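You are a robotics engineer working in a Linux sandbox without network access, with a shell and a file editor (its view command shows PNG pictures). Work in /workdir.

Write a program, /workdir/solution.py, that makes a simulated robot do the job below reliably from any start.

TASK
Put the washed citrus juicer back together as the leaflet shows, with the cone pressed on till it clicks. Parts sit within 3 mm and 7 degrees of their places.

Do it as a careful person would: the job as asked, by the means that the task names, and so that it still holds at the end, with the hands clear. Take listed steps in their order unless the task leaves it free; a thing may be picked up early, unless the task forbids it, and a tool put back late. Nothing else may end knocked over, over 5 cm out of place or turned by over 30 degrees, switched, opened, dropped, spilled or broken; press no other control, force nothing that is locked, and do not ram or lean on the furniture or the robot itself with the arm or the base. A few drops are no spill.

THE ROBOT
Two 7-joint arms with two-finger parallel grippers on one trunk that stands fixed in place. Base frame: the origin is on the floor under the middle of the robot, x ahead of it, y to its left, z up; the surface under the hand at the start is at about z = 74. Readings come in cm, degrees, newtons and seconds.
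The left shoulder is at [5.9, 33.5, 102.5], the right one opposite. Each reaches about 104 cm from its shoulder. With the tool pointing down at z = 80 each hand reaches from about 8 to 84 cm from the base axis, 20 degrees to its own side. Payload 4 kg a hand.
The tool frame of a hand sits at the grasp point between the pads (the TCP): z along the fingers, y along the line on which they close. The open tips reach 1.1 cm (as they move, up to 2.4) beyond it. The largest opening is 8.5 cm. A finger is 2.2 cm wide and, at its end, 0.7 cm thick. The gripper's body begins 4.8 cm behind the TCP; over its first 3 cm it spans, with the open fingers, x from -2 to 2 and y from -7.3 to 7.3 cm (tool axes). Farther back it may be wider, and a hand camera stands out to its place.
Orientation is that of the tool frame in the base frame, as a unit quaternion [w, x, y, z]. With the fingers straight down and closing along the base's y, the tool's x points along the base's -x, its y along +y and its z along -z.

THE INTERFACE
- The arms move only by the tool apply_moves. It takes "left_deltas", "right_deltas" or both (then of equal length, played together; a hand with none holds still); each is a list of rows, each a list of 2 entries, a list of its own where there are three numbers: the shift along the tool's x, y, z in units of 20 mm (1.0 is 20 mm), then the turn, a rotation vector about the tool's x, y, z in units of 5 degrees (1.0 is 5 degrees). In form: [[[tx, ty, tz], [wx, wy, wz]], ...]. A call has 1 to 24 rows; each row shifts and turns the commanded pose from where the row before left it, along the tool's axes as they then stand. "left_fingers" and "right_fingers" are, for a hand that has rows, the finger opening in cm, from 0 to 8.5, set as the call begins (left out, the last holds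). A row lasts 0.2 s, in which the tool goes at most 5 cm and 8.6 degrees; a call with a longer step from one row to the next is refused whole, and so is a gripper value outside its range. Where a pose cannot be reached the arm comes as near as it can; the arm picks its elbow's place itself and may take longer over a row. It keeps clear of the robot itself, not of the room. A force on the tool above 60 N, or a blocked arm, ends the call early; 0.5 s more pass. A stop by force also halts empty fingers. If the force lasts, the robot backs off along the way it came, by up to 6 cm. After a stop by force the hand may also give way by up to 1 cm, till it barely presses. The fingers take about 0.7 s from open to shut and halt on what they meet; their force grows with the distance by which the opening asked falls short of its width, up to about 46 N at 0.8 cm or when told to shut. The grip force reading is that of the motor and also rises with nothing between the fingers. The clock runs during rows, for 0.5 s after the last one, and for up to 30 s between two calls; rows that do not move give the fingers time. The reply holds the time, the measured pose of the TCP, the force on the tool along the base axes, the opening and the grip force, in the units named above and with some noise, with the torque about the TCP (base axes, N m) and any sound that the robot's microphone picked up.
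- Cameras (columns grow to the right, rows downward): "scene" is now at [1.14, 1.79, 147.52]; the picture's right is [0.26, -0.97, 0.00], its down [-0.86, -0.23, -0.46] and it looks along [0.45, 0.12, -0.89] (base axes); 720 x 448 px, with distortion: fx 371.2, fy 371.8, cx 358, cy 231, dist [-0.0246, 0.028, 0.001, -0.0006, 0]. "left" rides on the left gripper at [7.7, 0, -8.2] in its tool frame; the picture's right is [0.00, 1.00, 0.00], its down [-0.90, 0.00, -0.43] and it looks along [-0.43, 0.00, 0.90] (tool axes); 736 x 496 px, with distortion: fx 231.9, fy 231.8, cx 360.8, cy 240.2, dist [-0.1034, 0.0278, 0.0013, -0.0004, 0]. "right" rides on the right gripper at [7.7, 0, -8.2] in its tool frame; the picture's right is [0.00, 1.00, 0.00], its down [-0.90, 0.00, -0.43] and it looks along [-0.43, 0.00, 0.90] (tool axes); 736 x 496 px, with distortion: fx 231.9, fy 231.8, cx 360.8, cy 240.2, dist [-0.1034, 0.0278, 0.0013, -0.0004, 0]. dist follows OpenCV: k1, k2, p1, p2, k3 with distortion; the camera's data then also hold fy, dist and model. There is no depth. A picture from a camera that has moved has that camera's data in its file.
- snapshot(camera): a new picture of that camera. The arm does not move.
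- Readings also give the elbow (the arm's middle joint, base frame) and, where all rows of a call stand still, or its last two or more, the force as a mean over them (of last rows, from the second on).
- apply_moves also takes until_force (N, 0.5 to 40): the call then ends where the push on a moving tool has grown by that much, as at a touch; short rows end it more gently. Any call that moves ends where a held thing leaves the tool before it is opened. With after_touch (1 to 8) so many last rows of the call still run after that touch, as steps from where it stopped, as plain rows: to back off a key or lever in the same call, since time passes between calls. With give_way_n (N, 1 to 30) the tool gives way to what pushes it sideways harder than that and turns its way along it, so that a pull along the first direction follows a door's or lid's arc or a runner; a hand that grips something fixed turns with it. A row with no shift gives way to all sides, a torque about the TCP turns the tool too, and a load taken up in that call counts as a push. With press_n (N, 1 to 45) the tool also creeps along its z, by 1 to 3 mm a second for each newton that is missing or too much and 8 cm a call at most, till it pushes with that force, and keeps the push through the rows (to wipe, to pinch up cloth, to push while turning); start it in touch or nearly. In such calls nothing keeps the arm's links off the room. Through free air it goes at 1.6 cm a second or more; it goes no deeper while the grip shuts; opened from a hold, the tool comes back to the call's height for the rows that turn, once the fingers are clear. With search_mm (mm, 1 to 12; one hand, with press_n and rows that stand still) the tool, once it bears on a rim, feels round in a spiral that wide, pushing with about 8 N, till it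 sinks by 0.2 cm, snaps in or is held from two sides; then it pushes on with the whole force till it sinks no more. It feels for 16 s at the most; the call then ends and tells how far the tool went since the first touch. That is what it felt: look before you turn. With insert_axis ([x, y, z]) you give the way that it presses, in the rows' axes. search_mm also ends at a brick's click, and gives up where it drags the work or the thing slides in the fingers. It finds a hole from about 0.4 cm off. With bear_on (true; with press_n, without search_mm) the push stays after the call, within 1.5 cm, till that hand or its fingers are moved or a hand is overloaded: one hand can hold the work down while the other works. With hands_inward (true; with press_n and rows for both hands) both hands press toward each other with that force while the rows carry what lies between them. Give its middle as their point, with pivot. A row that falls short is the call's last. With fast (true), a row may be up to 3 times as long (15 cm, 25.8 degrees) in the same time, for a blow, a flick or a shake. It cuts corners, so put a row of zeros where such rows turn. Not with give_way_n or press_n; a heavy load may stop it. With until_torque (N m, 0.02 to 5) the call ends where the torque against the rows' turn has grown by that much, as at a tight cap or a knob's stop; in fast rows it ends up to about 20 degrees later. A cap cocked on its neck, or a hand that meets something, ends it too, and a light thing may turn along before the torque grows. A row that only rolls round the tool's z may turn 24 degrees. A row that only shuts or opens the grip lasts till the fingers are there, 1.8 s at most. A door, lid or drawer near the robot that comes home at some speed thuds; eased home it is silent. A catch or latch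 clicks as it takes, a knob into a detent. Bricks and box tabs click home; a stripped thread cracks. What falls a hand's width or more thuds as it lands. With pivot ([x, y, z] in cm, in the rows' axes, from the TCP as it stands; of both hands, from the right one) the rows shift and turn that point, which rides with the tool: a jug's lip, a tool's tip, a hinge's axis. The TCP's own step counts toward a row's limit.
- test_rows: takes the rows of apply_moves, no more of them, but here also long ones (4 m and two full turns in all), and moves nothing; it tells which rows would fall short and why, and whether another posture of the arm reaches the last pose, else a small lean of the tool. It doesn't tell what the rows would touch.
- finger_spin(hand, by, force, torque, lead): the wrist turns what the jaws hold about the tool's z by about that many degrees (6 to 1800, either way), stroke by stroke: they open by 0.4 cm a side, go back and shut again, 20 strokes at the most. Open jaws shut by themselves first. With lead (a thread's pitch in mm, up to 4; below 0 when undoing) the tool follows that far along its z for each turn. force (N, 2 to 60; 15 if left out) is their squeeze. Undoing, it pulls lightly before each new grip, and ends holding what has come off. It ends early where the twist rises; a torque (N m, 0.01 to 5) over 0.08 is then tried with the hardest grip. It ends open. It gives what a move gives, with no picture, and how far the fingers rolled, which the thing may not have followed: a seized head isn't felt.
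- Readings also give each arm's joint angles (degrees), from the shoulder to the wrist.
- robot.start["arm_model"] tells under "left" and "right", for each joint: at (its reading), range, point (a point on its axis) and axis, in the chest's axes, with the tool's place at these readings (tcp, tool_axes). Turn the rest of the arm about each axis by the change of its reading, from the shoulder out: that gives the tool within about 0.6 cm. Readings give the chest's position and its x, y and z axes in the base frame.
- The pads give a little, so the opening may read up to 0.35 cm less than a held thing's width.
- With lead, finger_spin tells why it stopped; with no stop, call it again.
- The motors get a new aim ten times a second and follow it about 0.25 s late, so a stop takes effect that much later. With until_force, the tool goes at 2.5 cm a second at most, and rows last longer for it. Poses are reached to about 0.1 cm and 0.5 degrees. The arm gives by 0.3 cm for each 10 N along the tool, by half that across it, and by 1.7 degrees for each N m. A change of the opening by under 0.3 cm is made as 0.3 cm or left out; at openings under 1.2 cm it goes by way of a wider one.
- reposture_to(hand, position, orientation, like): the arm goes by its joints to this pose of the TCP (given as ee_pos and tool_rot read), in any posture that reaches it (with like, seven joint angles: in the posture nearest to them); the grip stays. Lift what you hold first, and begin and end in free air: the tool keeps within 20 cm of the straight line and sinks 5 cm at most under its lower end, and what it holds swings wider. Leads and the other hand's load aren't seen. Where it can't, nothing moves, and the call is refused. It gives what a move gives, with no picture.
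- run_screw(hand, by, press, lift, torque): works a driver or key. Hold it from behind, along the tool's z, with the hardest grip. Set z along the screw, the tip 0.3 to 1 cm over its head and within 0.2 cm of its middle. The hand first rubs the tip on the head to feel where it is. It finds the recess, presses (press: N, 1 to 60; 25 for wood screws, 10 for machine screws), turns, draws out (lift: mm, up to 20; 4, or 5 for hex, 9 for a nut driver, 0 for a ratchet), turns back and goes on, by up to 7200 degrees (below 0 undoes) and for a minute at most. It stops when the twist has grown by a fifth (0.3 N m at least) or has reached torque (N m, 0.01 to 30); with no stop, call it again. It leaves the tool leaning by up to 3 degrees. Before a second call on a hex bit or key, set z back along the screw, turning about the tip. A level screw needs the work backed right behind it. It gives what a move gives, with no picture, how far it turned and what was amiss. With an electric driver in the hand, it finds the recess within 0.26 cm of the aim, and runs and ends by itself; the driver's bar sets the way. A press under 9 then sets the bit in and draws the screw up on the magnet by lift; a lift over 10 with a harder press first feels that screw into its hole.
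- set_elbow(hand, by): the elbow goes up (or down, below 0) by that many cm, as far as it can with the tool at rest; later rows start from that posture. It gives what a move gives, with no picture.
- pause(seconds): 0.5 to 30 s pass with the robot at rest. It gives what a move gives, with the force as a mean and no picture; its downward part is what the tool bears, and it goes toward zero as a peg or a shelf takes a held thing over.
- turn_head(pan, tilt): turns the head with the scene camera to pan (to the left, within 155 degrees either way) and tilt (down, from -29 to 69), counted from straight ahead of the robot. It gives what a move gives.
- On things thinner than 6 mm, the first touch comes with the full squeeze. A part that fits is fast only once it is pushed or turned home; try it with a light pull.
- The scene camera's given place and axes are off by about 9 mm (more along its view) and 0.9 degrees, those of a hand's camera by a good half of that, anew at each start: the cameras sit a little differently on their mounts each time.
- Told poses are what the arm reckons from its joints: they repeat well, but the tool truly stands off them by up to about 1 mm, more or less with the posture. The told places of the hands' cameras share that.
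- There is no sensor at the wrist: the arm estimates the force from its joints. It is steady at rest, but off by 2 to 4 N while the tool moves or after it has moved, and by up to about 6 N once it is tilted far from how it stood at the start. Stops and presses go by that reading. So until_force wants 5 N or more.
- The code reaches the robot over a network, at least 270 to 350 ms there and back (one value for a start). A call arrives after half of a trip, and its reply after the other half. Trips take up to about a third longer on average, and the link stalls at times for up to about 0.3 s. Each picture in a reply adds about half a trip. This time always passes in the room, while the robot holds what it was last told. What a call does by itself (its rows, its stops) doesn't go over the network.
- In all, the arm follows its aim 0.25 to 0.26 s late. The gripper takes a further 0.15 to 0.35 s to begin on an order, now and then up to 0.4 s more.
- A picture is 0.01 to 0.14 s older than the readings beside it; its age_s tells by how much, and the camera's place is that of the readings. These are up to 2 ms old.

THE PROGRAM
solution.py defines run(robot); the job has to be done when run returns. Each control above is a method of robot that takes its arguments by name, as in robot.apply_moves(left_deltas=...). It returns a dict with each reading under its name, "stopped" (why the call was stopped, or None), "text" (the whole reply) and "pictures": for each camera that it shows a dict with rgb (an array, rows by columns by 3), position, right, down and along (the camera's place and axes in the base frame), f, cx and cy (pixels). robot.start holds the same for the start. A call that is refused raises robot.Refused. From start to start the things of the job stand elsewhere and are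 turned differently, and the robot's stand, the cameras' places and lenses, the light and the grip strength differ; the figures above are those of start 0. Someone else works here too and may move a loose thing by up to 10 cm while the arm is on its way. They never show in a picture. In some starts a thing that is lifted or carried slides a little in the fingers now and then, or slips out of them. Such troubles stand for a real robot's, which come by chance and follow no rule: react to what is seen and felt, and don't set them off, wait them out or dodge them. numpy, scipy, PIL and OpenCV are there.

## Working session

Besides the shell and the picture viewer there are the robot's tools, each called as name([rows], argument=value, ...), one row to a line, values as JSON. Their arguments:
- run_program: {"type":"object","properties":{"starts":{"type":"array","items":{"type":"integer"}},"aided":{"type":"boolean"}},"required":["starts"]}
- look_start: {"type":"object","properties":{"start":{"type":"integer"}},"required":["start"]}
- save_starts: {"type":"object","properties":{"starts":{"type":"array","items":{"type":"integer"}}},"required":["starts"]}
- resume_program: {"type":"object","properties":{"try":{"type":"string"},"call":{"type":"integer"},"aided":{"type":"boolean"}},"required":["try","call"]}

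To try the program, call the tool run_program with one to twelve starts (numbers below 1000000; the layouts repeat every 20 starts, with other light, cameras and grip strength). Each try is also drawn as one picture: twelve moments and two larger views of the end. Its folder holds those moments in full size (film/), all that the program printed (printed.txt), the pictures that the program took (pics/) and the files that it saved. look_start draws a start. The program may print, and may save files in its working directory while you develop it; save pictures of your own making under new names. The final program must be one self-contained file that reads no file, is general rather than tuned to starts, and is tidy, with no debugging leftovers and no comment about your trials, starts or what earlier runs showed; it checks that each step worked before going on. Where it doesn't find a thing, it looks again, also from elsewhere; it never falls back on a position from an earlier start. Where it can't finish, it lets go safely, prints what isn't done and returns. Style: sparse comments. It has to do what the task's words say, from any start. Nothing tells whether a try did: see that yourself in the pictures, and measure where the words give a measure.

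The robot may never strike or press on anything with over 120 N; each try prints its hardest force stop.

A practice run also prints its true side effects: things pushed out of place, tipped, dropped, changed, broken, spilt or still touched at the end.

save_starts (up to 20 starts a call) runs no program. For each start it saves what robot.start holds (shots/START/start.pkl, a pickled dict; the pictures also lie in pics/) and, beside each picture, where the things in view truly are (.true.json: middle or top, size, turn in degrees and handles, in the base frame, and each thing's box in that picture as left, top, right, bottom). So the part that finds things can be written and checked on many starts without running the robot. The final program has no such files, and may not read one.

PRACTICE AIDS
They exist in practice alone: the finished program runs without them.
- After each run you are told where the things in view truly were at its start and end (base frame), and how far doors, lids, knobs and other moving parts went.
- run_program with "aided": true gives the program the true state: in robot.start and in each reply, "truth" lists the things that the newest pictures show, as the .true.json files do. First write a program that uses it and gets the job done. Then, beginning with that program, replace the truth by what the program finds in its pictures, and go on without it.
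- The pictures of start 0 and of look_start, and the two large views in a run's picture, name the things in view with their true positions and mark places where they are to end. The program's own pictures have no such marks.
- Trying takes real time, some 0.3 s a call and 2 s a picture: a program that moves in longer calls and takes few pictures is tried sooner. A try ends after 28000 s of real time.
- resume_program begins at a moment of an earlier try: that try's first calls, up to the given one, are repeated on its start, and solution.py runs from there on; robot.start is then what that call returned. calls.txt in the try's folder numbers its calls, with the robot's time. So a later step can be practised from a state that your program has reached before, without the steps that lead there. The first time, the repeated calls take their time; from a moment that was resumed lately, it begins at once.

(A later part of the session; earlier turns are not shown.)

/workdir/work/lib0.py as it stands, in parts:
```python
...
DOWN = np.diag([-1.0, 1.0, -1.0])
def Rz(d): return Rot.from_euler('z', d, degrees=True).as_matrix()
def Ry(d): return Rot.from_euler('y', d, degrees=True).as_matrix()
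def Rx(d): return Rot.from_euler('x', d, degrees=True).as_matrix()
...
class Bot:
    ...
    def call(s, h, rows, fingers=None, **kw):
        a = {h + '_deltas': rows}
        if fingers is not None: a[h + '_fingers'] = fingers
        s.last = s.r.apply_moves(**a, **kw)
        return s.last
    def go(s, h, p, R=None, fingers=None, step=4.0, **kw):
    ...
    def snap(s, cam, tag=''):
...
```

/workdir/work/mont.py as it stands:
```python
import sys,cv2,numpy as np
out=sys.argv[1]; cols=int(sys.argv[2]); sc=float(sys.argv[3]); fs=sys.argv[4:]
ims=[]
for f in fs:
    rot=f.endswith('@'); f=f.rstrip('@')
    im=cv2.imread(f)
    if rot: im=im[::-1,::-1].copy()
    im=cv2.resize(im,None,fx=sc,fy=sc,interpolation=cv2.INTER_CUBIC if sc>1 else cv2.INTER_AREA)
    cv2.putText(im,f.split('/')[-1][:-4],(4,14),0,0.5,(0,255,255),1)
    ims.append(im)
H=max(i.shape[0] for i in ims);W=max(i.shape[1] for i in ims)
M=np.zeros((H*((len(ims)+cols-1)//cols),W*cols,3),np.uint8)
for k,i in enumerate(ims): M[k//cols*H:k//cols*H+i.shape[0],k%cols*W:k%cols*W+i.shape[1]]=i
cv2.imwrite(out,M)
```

View /workdir/work/a.png

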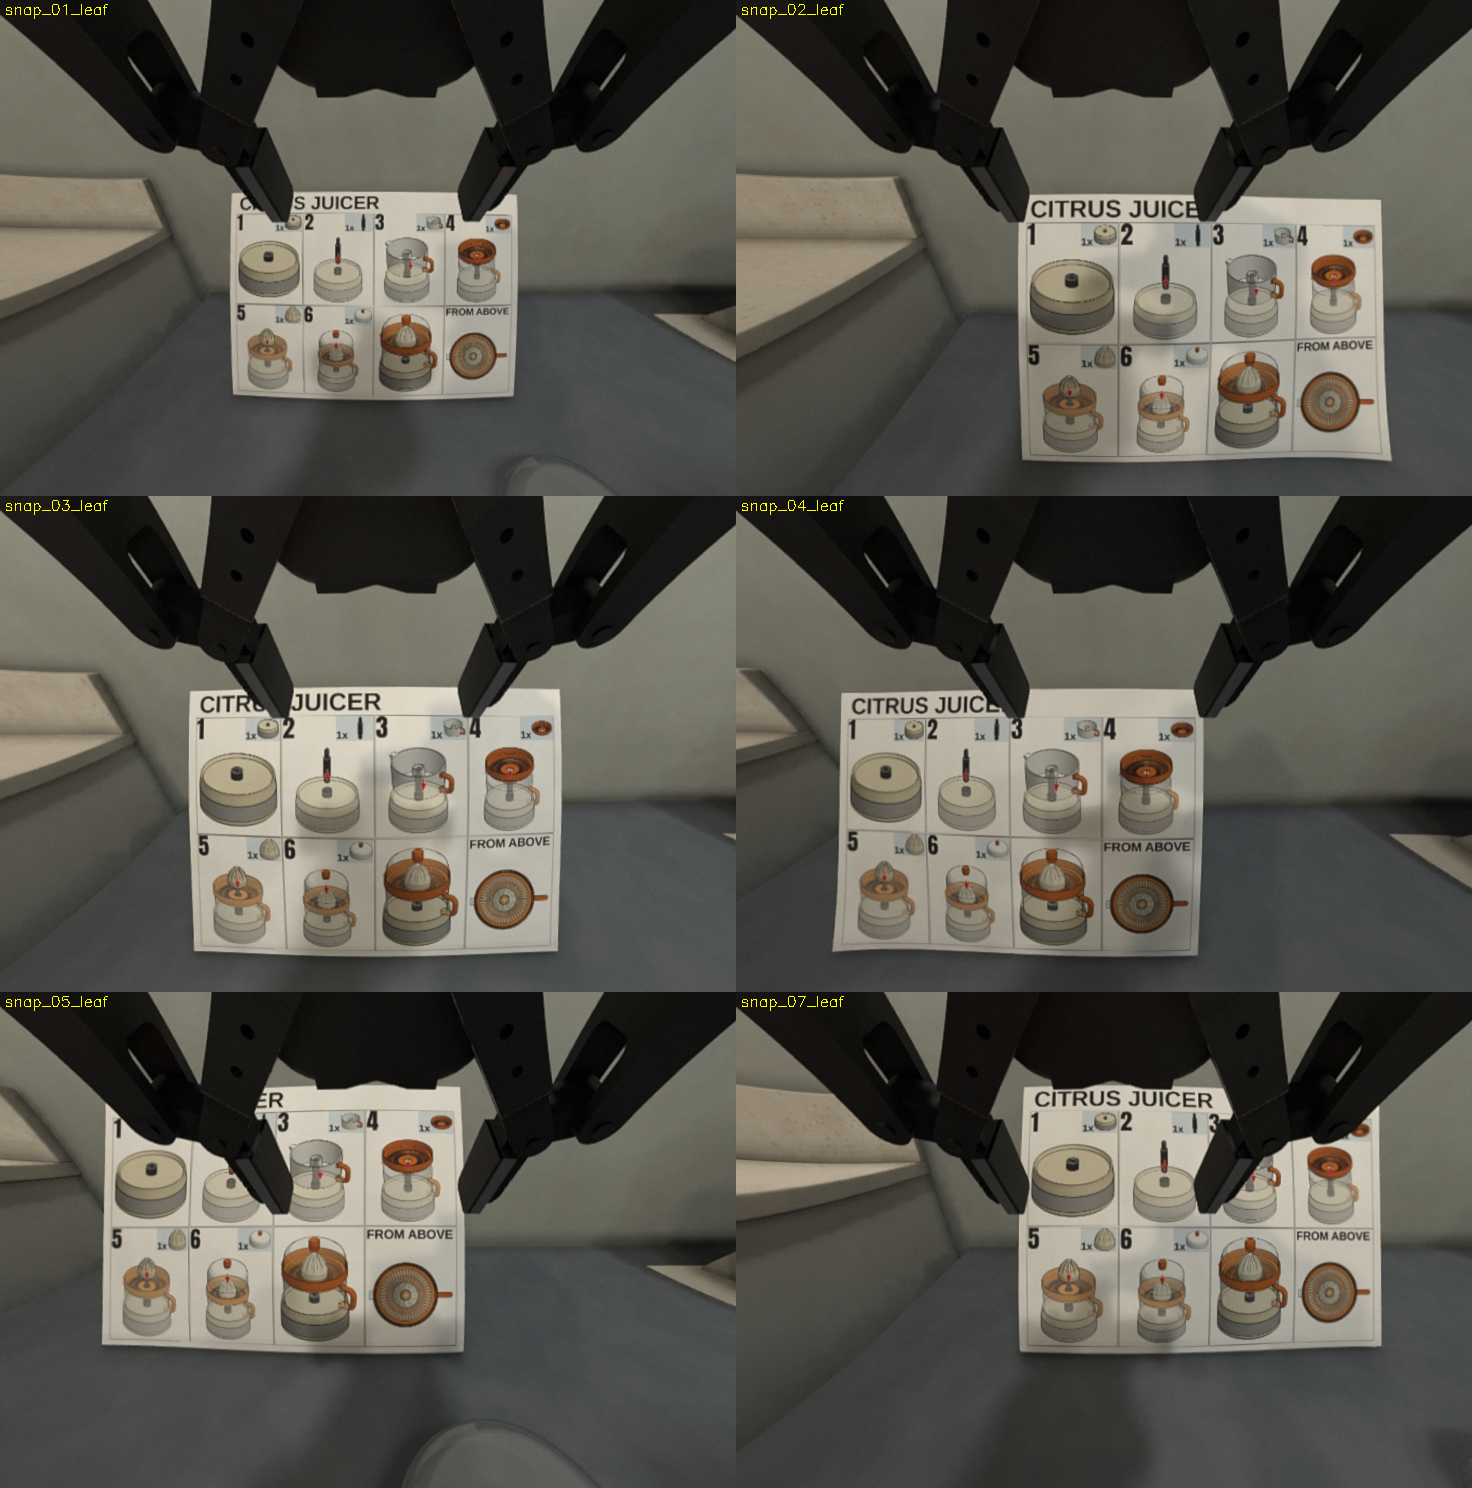

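View /workdir/work/b.png

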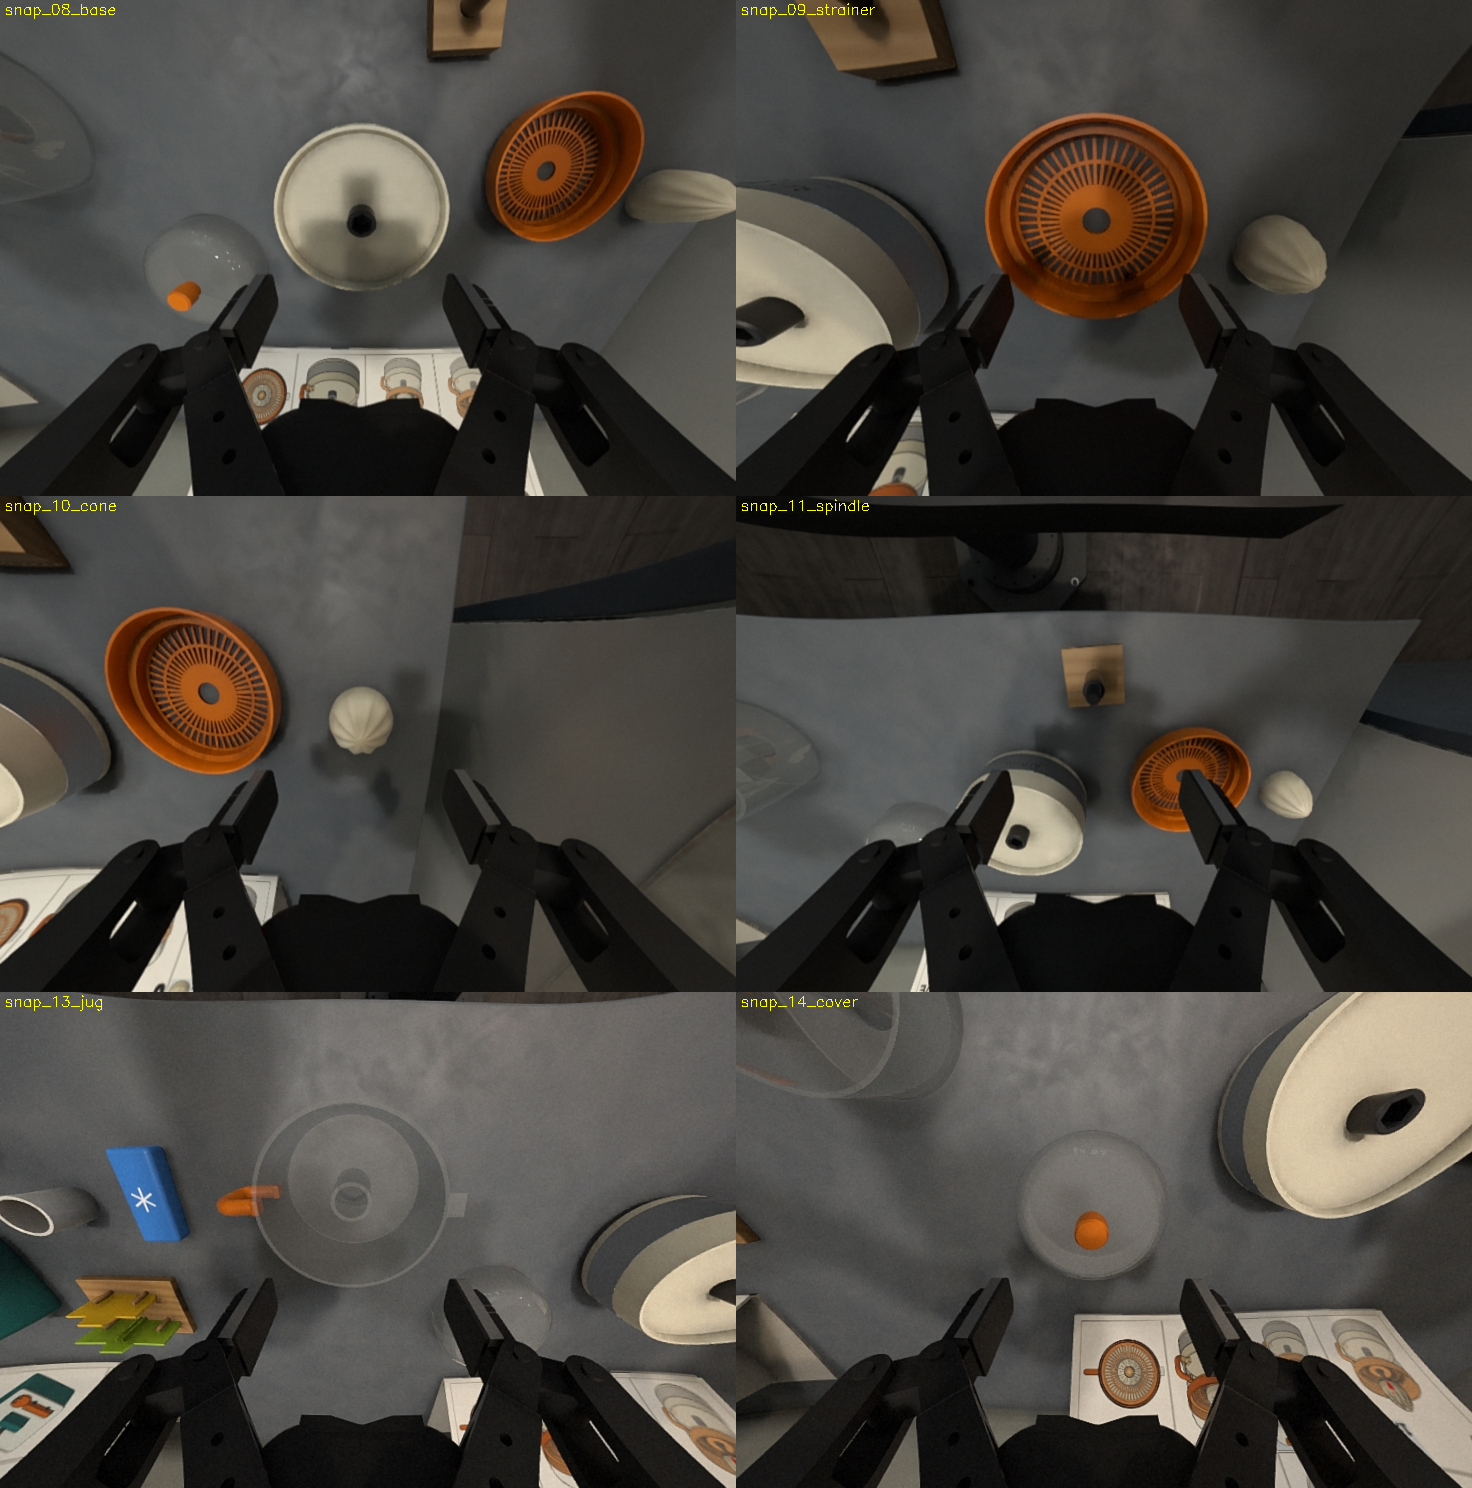

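```bash
cd /workdir; cat >> work/lib0.py <<'E'
CAM_P = np.array([7.7, 0, -8.2])
def view_pose(target, dist, az, el, tilt=25.44):
    """camera looks at target from azimuth az (direction of looking), el degrees down"""
    R = Rz(az) @ Ry(-(90 - el - tilt)) @ DOWN
    along = R @ np.array([-np.sin(np.radians(tilt)), 0, np.cos(np.radians(tilt))])
    cam = np.array(target, float) - dist * along
    return cam - R @ CAM_P, R
E
cat > work/e2.py <<'E'
def run(robot):
    b = Bot(robot)
    r = b.go('right', [35, -35, 108], DOWN)
    R = Ry(-35) @ DOWN
    b.go('left', [66, 18, 104], R)
    for (y, z, x) in [(28, 101, 77), (18, 101, 77), (8, 101, 77)]:
        b.go('left', [x, y, z], R)
        r = b.snap('left', 'leaf')
    for (y, z, x) in [(8, 91, 70), (18, 91, 70), (28, 91, 70)]:
        b.go('left', [x, y, z], R)
        r = b.snap('left', 'leaf')
    b.go('left', [55, 25, 100], DOWN)
    # socket from above
    b.go('left', [52, 17.5, 90], DOWN); 
    b.go('left', [54, 17.5, 84.2], DOWN); b.snap('left', 'socket')
    b.go('left', [50, 17.5, 100], DOWN); 
    # base sides
    for az in [-90, -45, 0, 45, 90]:
        R = Rz(az) @ DOWN
        c = np.array([46.3, 17.5, 0]) + Rz(az) @ np.array([-13, 0, 88.0])
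        b.go('left', c, R); b.snap('left', 'side')
    b.go('left', [35, 25, 95], DOWN)
    for az in [0, -40, -80]:
        R = Rz(az) @ DOWN
        c = np.array([30.4, 25.8, 0]) + Rz(az) @ np.array([-3, 0, 88.0])
        b.go('left', c, R)
        c[2] = 78.5
        b.go('left', c, R); b.snap('left', 'spside')
        c[2] = 88
        b.go('left', c, R)
    b.go('left', [38, 25.8, 88], DOWN)
    b.go('left', [36, 25.8, 83], DOWN); b.snap('left', 'sptop')
    b.go('left', [36, 25.8, 100], DOWN)
E
cat work/lib0.py work/e2.py > solution.py
```

```text
(no output)
```

run_program(starts=[0], aided=true)

```text
start 0: the program ran to its end; ended at 74 s after 46 calls; force stops 0; side effects: none; picture: runs/004_start0/film.png
truly, at the start (base frame, cm): juicer motor base middle [46.3, 17.5, 77.9], turned -95.0 degrees; drive spindle middle [30.4, 25.8, 78.8], turned -85.0 degrees; juice jug middle [38.9, -18.1, 77.4], turned -88.0 degrees; pulp strainer middle [43.0, 37.1, 75.5], turned 1.0 degrees; dust cover middle [54.5, -0.4, 77.8], turned 89.0 degrees; reamer cone middle [45.4, 51.1, 76.6], turned 75.0 degrees; spindle holder middle [30.4, 25.8, 75.0], turned -85.0 degrees; leaflet middle [79.0, 18.2, 87.3], turned -90.0 degrees; ice pack middle [39.5, -36.5, 75.1], turned -90.0 degrees; short divider middle [52.3, -45.0, 77.4], turned -90.0 degrees; dressing pot middle [40.5, -46.0, 76.0], turned -90.0 degrees; long divider middle [56.4, -45.0, 77.4], turned -90.0 degrees; peg rack middle [54.5, -45.0, 75.5], turned -90.0 degrees
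truly, at the end (base frame, cm): juicer motor base middle [42.0, 11.1, 77.9], turned -98.0 degrees; drive spindle middle [30.4, 25.8, 78.8], turned -85.0 degrees; juice jug middle [38.9, -18.1, 77.4], turned -88.0 degrees; pulp strainer middle [43.0, 37.1, 75.5], turned 1.0 degrees; dust cover middle [54.5, -0.4, 77.8], turned 89.0 degrees; reamer cone middle [45.4, 51.1, 76.6], turned 75.0 degrees; spindle holder middle [30.4, 25.8, 75.0], turned -85.0 degrees; ice pack middle [39.5, -36.5, 75.1], turned -90.0 degrees; dressing pot middle [40.5, -46.0, 76.0], turned -90.0 degrees; short divider middle [52.3, -45.0, 77.4], turned -90.0 degrees; long divider middle [56.4, -45.0, 77.4], turned -90.0 degrees; peg rack middle [54.5, -45.0, 75.5], turned -90.0 degrees
t 35.6 []
go left [33.3 17.5 88. ] err [-0.02  0.03  0.04] [-0.23 -0.23 -0.34] F [2.7, 1.0, -0.2] op 8.52 j [-22.1, 60.8, -98.1, 123.1, 61.3, 80.9, 79.0] t 38.4 []
go left [37.11  8.31 88.  ] err [-0.21  0.04 -0.06] [-0.19  0.17  0.48] F [1.9, 0.7, 0.2] op 8.52 j [-7.7, 55.4, -83.4, 108.8, 57.9, 74.2, 41.1] t 41.8 []
go left [46.3  4.5 88. ] err [0.14 0.07 0.05] [-0.41  0.08 -0.  ] F [0.3, 0.5, -0.5] op 8.52 j [-0.8, 55.5, -70.7, 89.1, 53.4, 74.7, 12.8] t 44.4 []
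go left [35 25 95] err [-0.14 -0.13 -0.16] [ 0.   -0.34  0.  ] F [1.8, -1.4, 0.0] op 8.52 j [-38.1, 59.4, -111.1, 118.6, 53.8, 91.5, 93.1] t 49.1 []
go left [27.4 25.8 88. ] err [-0.05 -0.08  0.03] [-0.23 -0.23 -0.11] F [3.7, 1.5, 0.0] op 8.52 j [-37.4, 59.4, -108.2, 137.0, 56.6, 79.3, 78.5] t 50.6 []
go left [27.4 25.8 78.5] err [-0.07 -0.04  0.04] [ 0.34  0.34 -0.11] F [0.8, -1.0, 0.6] op 8.52 j [-30.5, 70.2, -90.8, 144.6, 77.5, 74.0, 67.4] t 52.2 []
go left [27.4 25.8 88. ] err [ 0.04  0.05 -0.04] [-0.11  0.   -0.11] F [2.4, -0.6, -0.3] op 8.52 j [-37.9, 59.7, -108.0, 136.9, 56.7, 79.3, 79.1] t 54.2 []
go left [28.1  27.73 88.  ] err [ 0.05 -0.05 -0.02] [0.15 0.07 0.24] F [1.4, -0.5, -0.6] op 8.52 j [-37.4, 69.9, -115.6, 136.6, 57.8, 91.5, 116.0] t 56.4 []
go left [28.1  27.73 78.5 ] err [0.07 0.06 0.07] [-0.01 -0.36 -0.01] F [1.7, 0.1, -1.2] op 8.52 j [-33.7, 81.1, -100.4, 144.6, 76.7, 88.5, 108.4] t 58.6 []
go left [28.1  27.73 88.  ] err [-0.05  0.02  0.02] [-0.03  0.25 -0.12] F [0.6, -1.2, -0.7] op 8.52 j [-37.6, 69.2, -115.4, 136.8, 57.6, 91.1, 115.7] t 60.6 []
go left [29.88 28.75 88.  ] err [ 0.07 -0.08 -0.08] [-0.25  0.06  0.34] F [1.7, -0.2, 0.7] op 8.52 j [-34.2, 79.5, -122.1, 134.6, 59.3, 104.3, 152.9] t 62.9 []
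go left [29.88 28.75 78.5 ] err [-0.01  0.04  0.01] [ 0.22  0.26 -0.3 ] F [0.6, -1.2, 0.0] op 8.52 j [-34.5, 89.4, -106.6, 141.6, 76.2, 99.8, 151.3] t 64.3 []
go left [29.88 28.75 88.  ] err [-0.06  0.05  0.03] [-0.24 -0.1   0.34] F [0.3, 2.1, -0.7] op 8.52 j [-36.4, 76.9, -120.3, 134.9, 59.2, 100.9, 155.3] t 66.5 []
go left [38.  25.8 88. ] err [ 0.12  0.02 -0.01] [ 0.11  0.11 -0.23] F [2.1, -1.1, -0.3] op 8.52 j [-37.4, 66.0, -100.9, 120.4, 63.8, 86.7, 95.1] t 69.6 []
go left [36.  25.8 83. ] err [-0.09 -0.09  0.03] [0.23 0.11 0.  ] F [-0.1, -0.1, 0.3] op 8.52 j [-35.8, 70.1, -96.2, 127.8, 70.4, 82.4, 88.2] t 70.9 []
go left [ 36.   25.8 100. ] err [-0.09 -0.01  0.06] [-0.11 -0.11  0.  ] F [0.0, -0.3, -0.1] op 8.52 j [-40.7, 55.6, -114.6, 110.8, 49.2, 97.0, 99.6] t 73.4 []
```

View /workdir/runs/003_start2/pics/000_scene.png

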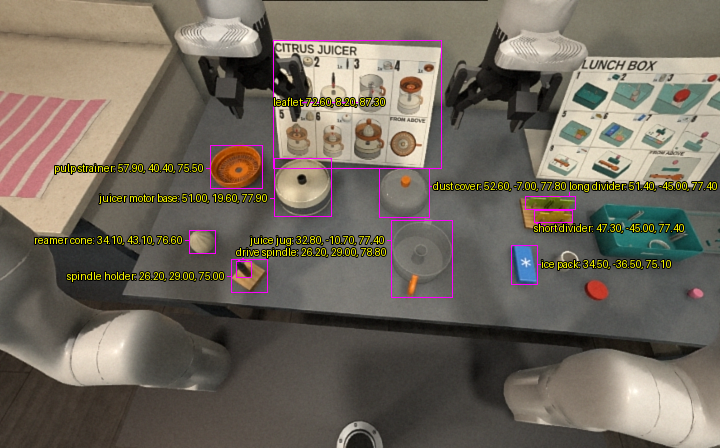

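```bash
cd /workdir; D=runs/004_start0; ls $D/*.png; cut -c1-170 $D/printed.txt | head -20; python3 work/mont.py work/a.png 2 1 $D/snap_0[1-6]_leaf.png ;  python3 work/mont.py work/b.png 2 1 $D/snap_0[789]*.png $D/snap_1[012]*.png; python3 work/mont.py work/c.png 2 1 $D/snap_1[3-6]*.png; python3 -c "
import cv2;cv2.imwrite('work/a.png',cv2.imread('work/a.png')[::-1,::-1])"
```

```text
runs/004_start0/film.png
runs/004_start0/snap_01_leaf.png
runs/004_start0/snap_02_leaf.png
runs/004_start0/snap_03_leaf.png
runs/004_start0/snap_04_leaf.png
runs/004_start0/snap_05_leaf.png
runs/004_start0/snap_06_leaf.png
runs/004_start0/snap_07_socket.png
runs/004_start0/snap_08_side.png
runs/004_start0/snap_09_side.png
runs/004_start0/snap_10_side.png
runs/004_start0/snap_11_side.png
runs/004_start0/snap_12_side.png
runs/004_start0/snap_13_spside.png
runs/004_start0/snap_14_spside.png
runs/004_start0/snap_15_spside.png
runs/004_start0/snap_16_sptop.png
go right [ 35 -35 108] err [-0.03 -0.04 -0.04] [-0.11  0.   -0.11] F [0.6, 0.5, -0.5] op 8.52 j [-95.2, 9.0, -99.2, 101.3, 8.9, 80.2, 174.4] t 4.2 []
go left [ 66  18 104] err [ 0.06 -0.1   0.04] [-0.03  0.45 -0.11] F [1.7, 1.0, -0.1] op 8.52 j [5.8, 23.9, -19.9, 89.2, 32.7, 39.6, 137.8] t 6.0 []
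go left [ 77  28 101] err [0.08 0.03 0.04] [ 0.11 -0.38 -0.03] F [0.9, 1.9, 0.6] op 8.52 j [-7.9, 36.9, -23.6, 75.0, 29.9, 37.7, 154.5] t 7.7 []
go left [ 77  18 101] err [-0.05  0.13 -0.04] [-0.11  0.09  0.03] F [1.8, 3.9, -0.7] op 8.52 j [6.3, 38.5, -17.6, 70.3, 31.6, 42.1, 145.1] t 9.8 []
go left [ 77   8 101] err [-0.07 -0.02  0.  ] [-0.11  0.09  0.03] F [1.3, 1.5, 0.6] op 8.52 j [18.1, 43.3, -15.2, 60.7, 34.3, 49.2, 137.2] t 11.8 []
go left [70  8 91] err [-0.03 -0.06 -0.03] [ 0.03 -0.17  0.11] F [0.3, -0.1, 1.2] op 8.52 j [24.9, 40.3, -5.8, 85.8, 43.7, 28.9, 117.6] t 14.2 []
go left [70 18 91] err [ 0.04 -0.13  0.02] [ 0.29 -0.28  0.15] F [0.5, 0.4, -0.9] op 8.52 j [12.6, 36.2, -8.2, 94.3, 44.8, 21.1, 124.3] t 16.2 []
go left [70 28 91] err [ 0.02 -0.04  0.01] [-0.11  0.2   0.03] F [1.5, 1.8, -1.5] op 8.52 j [-3.9, 34.9, -15.2, 98.0, 44.0, 17.5, 135.2] t 19.0 []
go left [ 55  25 100] err [-0.02  0.11 -0.1 ] [ 0.34  0.23 -0.23] F [0.7, -0.8, 0.5] op 8.52 j [-10.8, 31.6, -33.4, 77.9, 17.0, 75.7, 156.9] t 22.3 []
go left [52.  17.5 90. ] err [0.17 0.07 0.07] [-0.11 -0.46 -0.11] F [0.4, 0.9, -0.2] op 8.52 j [-1.2, 35.9, -31.7, 90.6, 21.3, 59.2, 143.4] t 24.7 []
go left [54.  17.5 84.2] err [-0.09 -0.03  0.  ] [0.   0.34 0.46] F [0.8, 0.5, 0.2] op 8.52 j [0.0, 42.8, -29.6, 90.2, 24.4, 53.9, 142.6] t 25.9 []
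go left [ 50.   17.5 100. ] err [-0.02 -0.07 -0.09] [ 0.    0.   -0.23] F [1.7, 0.2, 0.2] op 8.52 j [-2.7, 27.7, -34.4, 84.2, 15.9, 73.0, 146.4] t 29.1 []
go left [46.3 30.5 88. ] err [ 0.43 -2.27  1.98] [ -0.49   0.16 -15.53] F [2.1, -0.4, -1.2] op 8.52 j [-30.0, 86.0, -119.8, 105.2, 77.7, 117.5, 175.4] t 32.6 []
go left [37.11 26.69 88.  ] err [ 0.02 -0.12  0.06] [ 0.11 -0.04  0.03] F [1.0, 0.3, 0.7] op 8.52 j [-36.0, 73.8, -109.0, 122.4, 66.0, 96.5, 134.4] t 35.6 []
go left [33.3 17.5 88. ] err [-0.02  0.03  0.04] [-0.23 -0.23 -0.34] F [2.7, 1.0, -0.2] op 8.52 j [-22.1, 60.8, -98.1, 123.1, 61.3, 80.9, 79.0] t 38.4 []
go left [37.11  8.31 88.  ] err [-0.21  0.04 -0.06] [-0.19  0.17  0.48] F [1.9, 0.7, 0.2] op 8.52 j [-7.7, 55.4, -83.4, 108.8, 57.9, 74.2, 41.1] t 41.8 []
go left [46.3  4.5 88. ] err [0.14 0.07 0.05] [-0.41  0.08 -0.  ] F [0.3, 0.5, -0.5] op 8.52 j [-0.8, 55.5, -70.7, 89.1, 53.4, 74.7, 12.8] t 44.4 []
go left [35 25 95] err [-0.14 -0.13 -0.16] [ 0.   -0.34  0.  ] F [1.8, -1.4, 0.0] op 8.52 j [-38.1, 59.4, -111.1, 118.6, 53.8, 91.5, 93.1] t 49.1 []
go left [27.4 25.8 88. ] err [-0.05 -0.08  0.03] [-0.23 -0.23 -0.11] F [3.7, 1.5, 0.0] op 8.52 j [-37.4, 59.4, -108.2, 137.0, 56.6, 79.3, 78.5] t 50.6 []
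go left [27.4 25.8 78.5] err [-0.07 -0.04  0.04] [ 0.34  0.34 -0.11] F [0.8, -1.0, 0.6] op 8.52 j [-30.5, 70.2, -90.8, 144.6, 77.5, 74.0, 67.4] t 52.2 []
```

View /workdir/work/a.png

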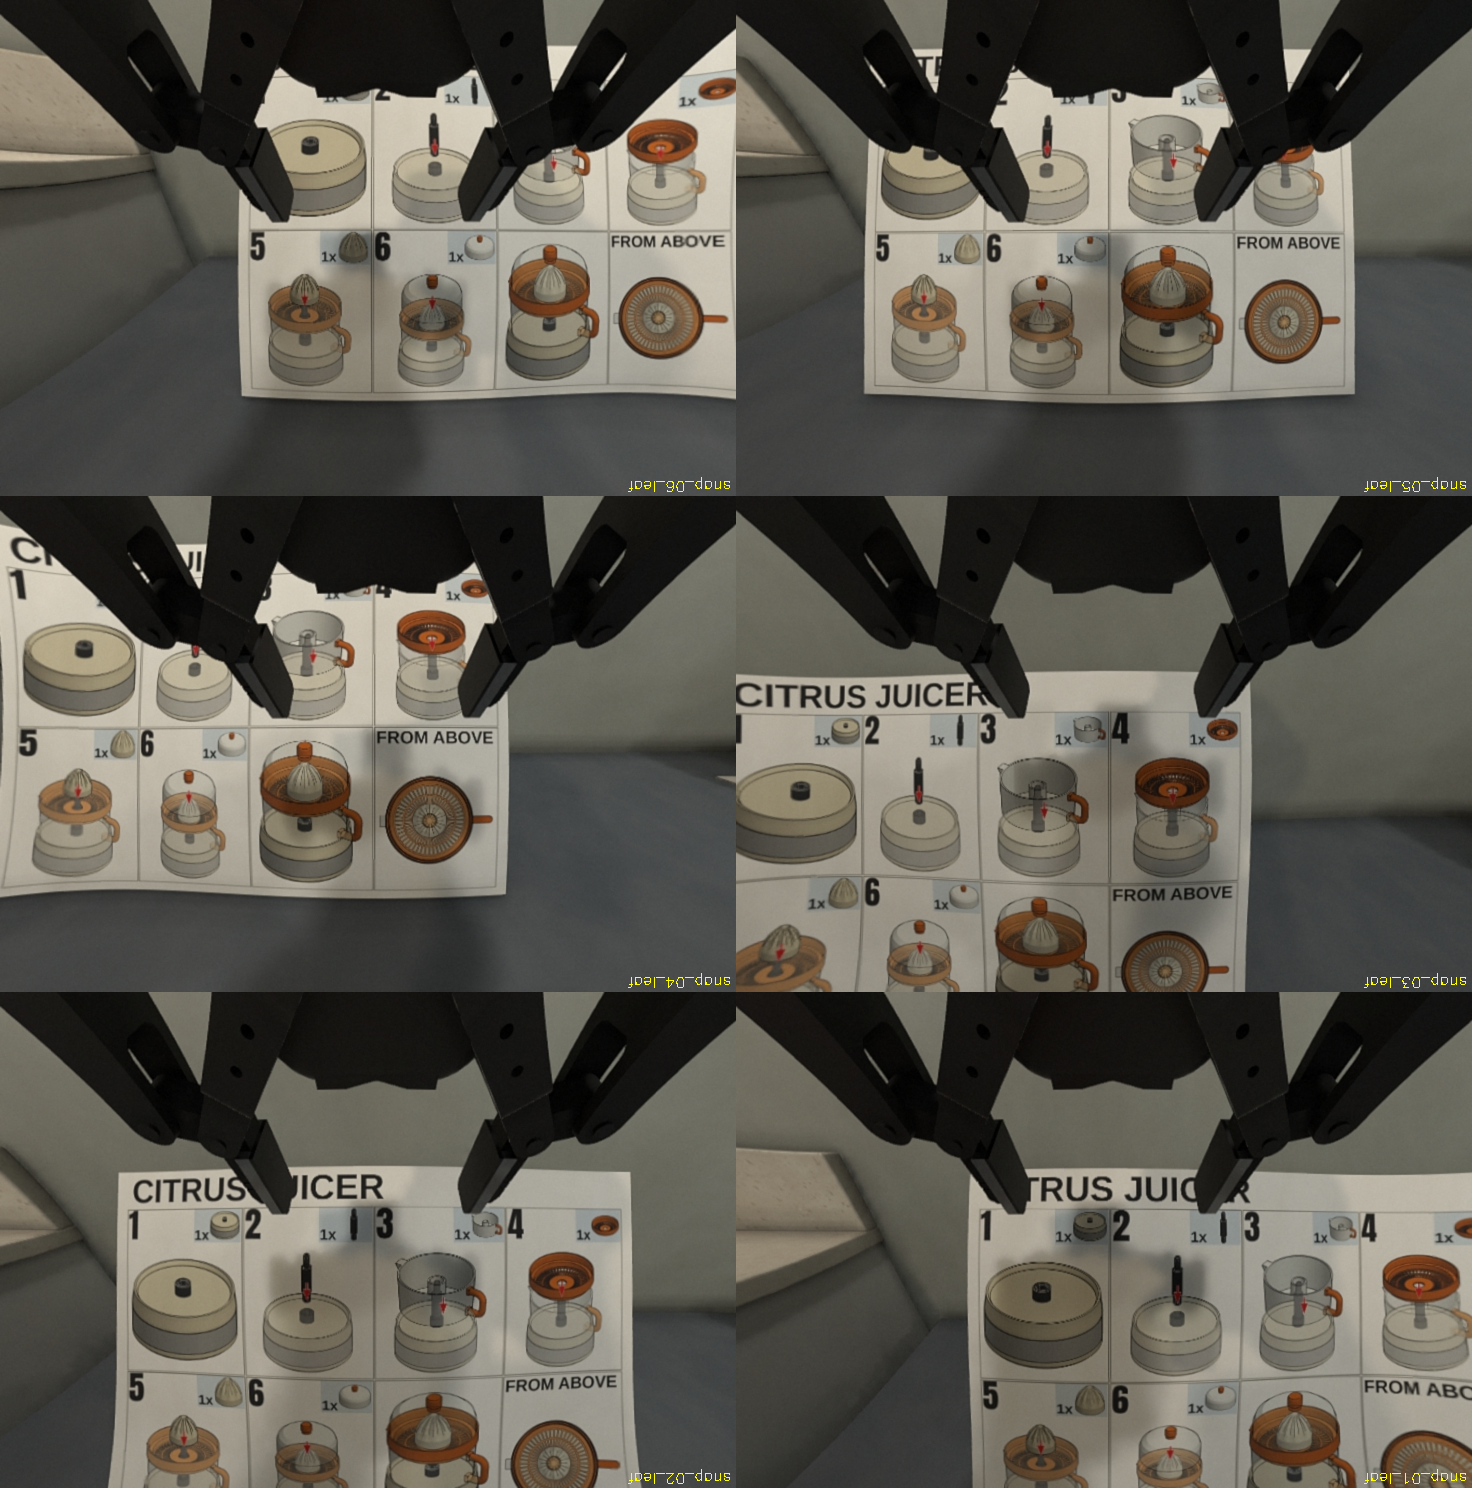

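View /workdir/work/b.png

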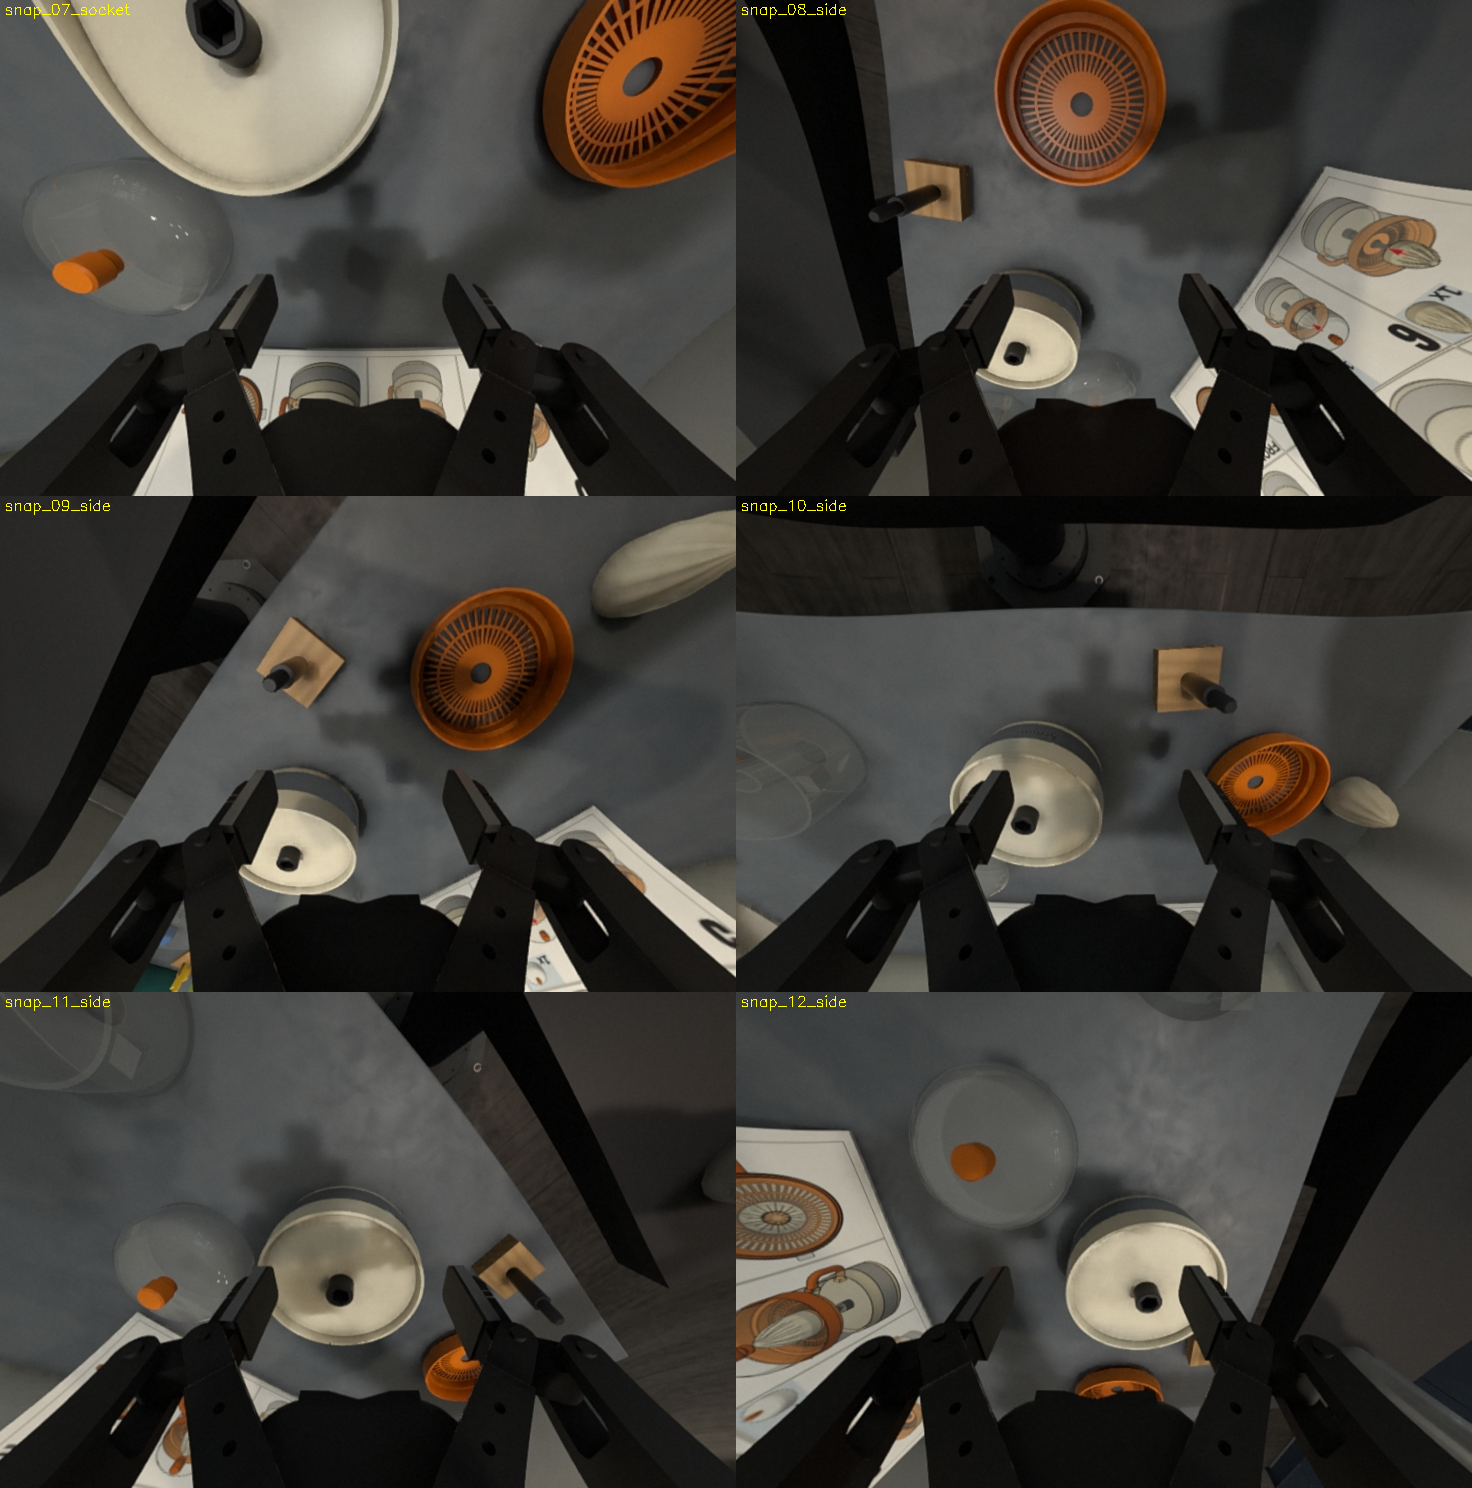

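View /workdir/work/c.png

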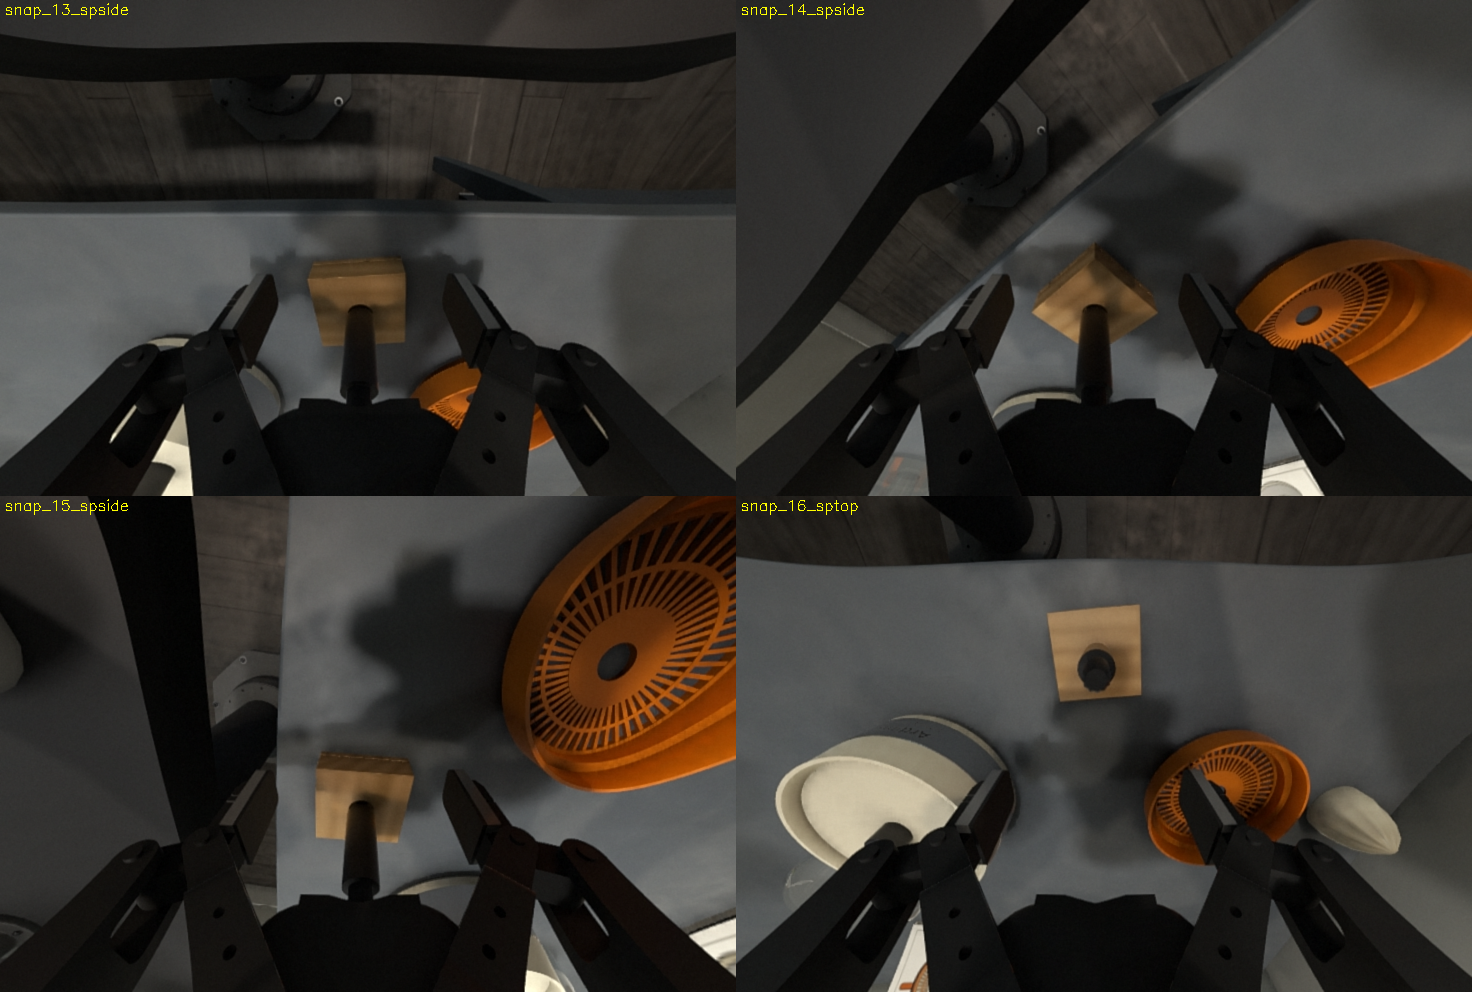

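```bash
cd /workdir; cat >> work/lib0.py <<'E'
def tr(b, name):
    for t in b.last.get('truth', []):
        if name in t['name']: return t
Z = [[0.0, 0.0, 0.0], [0.0, 0.0, 0.0]]
def short(r, h='left'):
    return f"t {r['t']} p {r[h+'_ee_pos']} q {r[h+'_tool_rot']} F {r[h+'_wrist_force']} M {r[h+'_moment']} op {r[h+'_opening']} gf {r[h+'_grasp_force']} stop {r['stopped']}" + ''.join(f' | {k}: {v}' for k, v in r.items() if not k.startswith(('left', 'right', 'chest', 'head')) and k not in ('t', 'text', 'truth', 'pictures', 'stopped'))
def quat(R):
    q = Rot.from_matrix(R).as_quat(); return [float(q[3]), float(q[0]), float(q[1]), float(q[2])]
E
cat > work/e3.py <<'E'
def run(robot):
    b = Bot(robot)
    R = Rz(90) @ DOWN
    b.go('left', [30.4, 25.8, 95], R, fingers=4.0)
    print(b.last['text'])
    for i in range(3): print(short(b.call('left', [Z])))
    for i in range(5): print(short(b.call('left', [[[0.01, 0, 0], [0, 0, 0]]])))
    b.go('left', [30.4, 25.8, 86], R); b.snap('left', 'sp')
    t = tr(b, 'drive'); print(t)
    x, y = t['centre'][:2]
    b.go('left', [x, y, 86], R)
    b.go('left', [x, y, 80.5], R); b.snap('left', 'sp')
    print(short(b.call('left', [Z], 0.0)))
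    b.snap('left', 'spheld')
    b.go('left', [x, y, 86], R, step=1); print(short(b.last), tr(b, 'drive'))
    b.snap('left', 'spheld')
    b.go('left', [45, 12, 104], R)
    # right hand horizontal, camera below
    RR = np.array([[0, 0, -1.], [1, 0, 0], [0, 1, 0]]).T
    RR[:, 1] = np.cross(RR[:, 2], RR[:, 0])
    RR = Rx(-25) @ RR
    r = robot.reposture_to(hand='right', position=[45, 7, 102], orientation=quat(RR)); b.last = r; print(short(r, 'right'), r['right_joint angles'])
    b.snap('right', 'spside'); print(tr(b, 'drive'))
    b.go('left', [45, 15, 101], Rx(-60) @ R)
    b.snap('right', 'spunder'); print(tr(b, 'drive'))
    b.go('left', [45, 15, 104], R)
    b.go('left', [x, y, 86], R)
    b.go('left', [x, y, 82.3], R)
    b.go('left', [x, y, 80.4], R, until_force=6); print(short(b.last), tr(b, 'drive'))
    print(short(b.call('left', [Z], 7.5)))
    b.go('left', [x, y, 90], R)
    b.go('left', [45.4, 51.1, 85], R); b.snap('left', 'cone')
    t = tr(b, 'cone'); print(t)
    x, y = t['centre'][:2]
    b.go('left', [x, y, 85], R)
    b.go('left', [x, y, 76.4], R); b.snap('left', 'cone')
    print(short(b.call('left', [Z], 0.0)))
    b.go('left', [x, y, 86], R, step=1); print(short(b.last), tr(b, 'cone'))
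    b.snap('left', 'coneheld')
    b.go('left', [45, 15, 100], R)
    b.snap('right', 'coneside'); print(tr(b, 'cone'))
    b.go('left', [45, 14, 98], Rx(-70) @ R)
    b.snap('right', 'coneunder'); print(tr(b, 'cone'))
    b.go('left', [45, 15, 100], R)
E
cat work/lib0.py work/e3.py > solution.py
```

```text
(no output)
```

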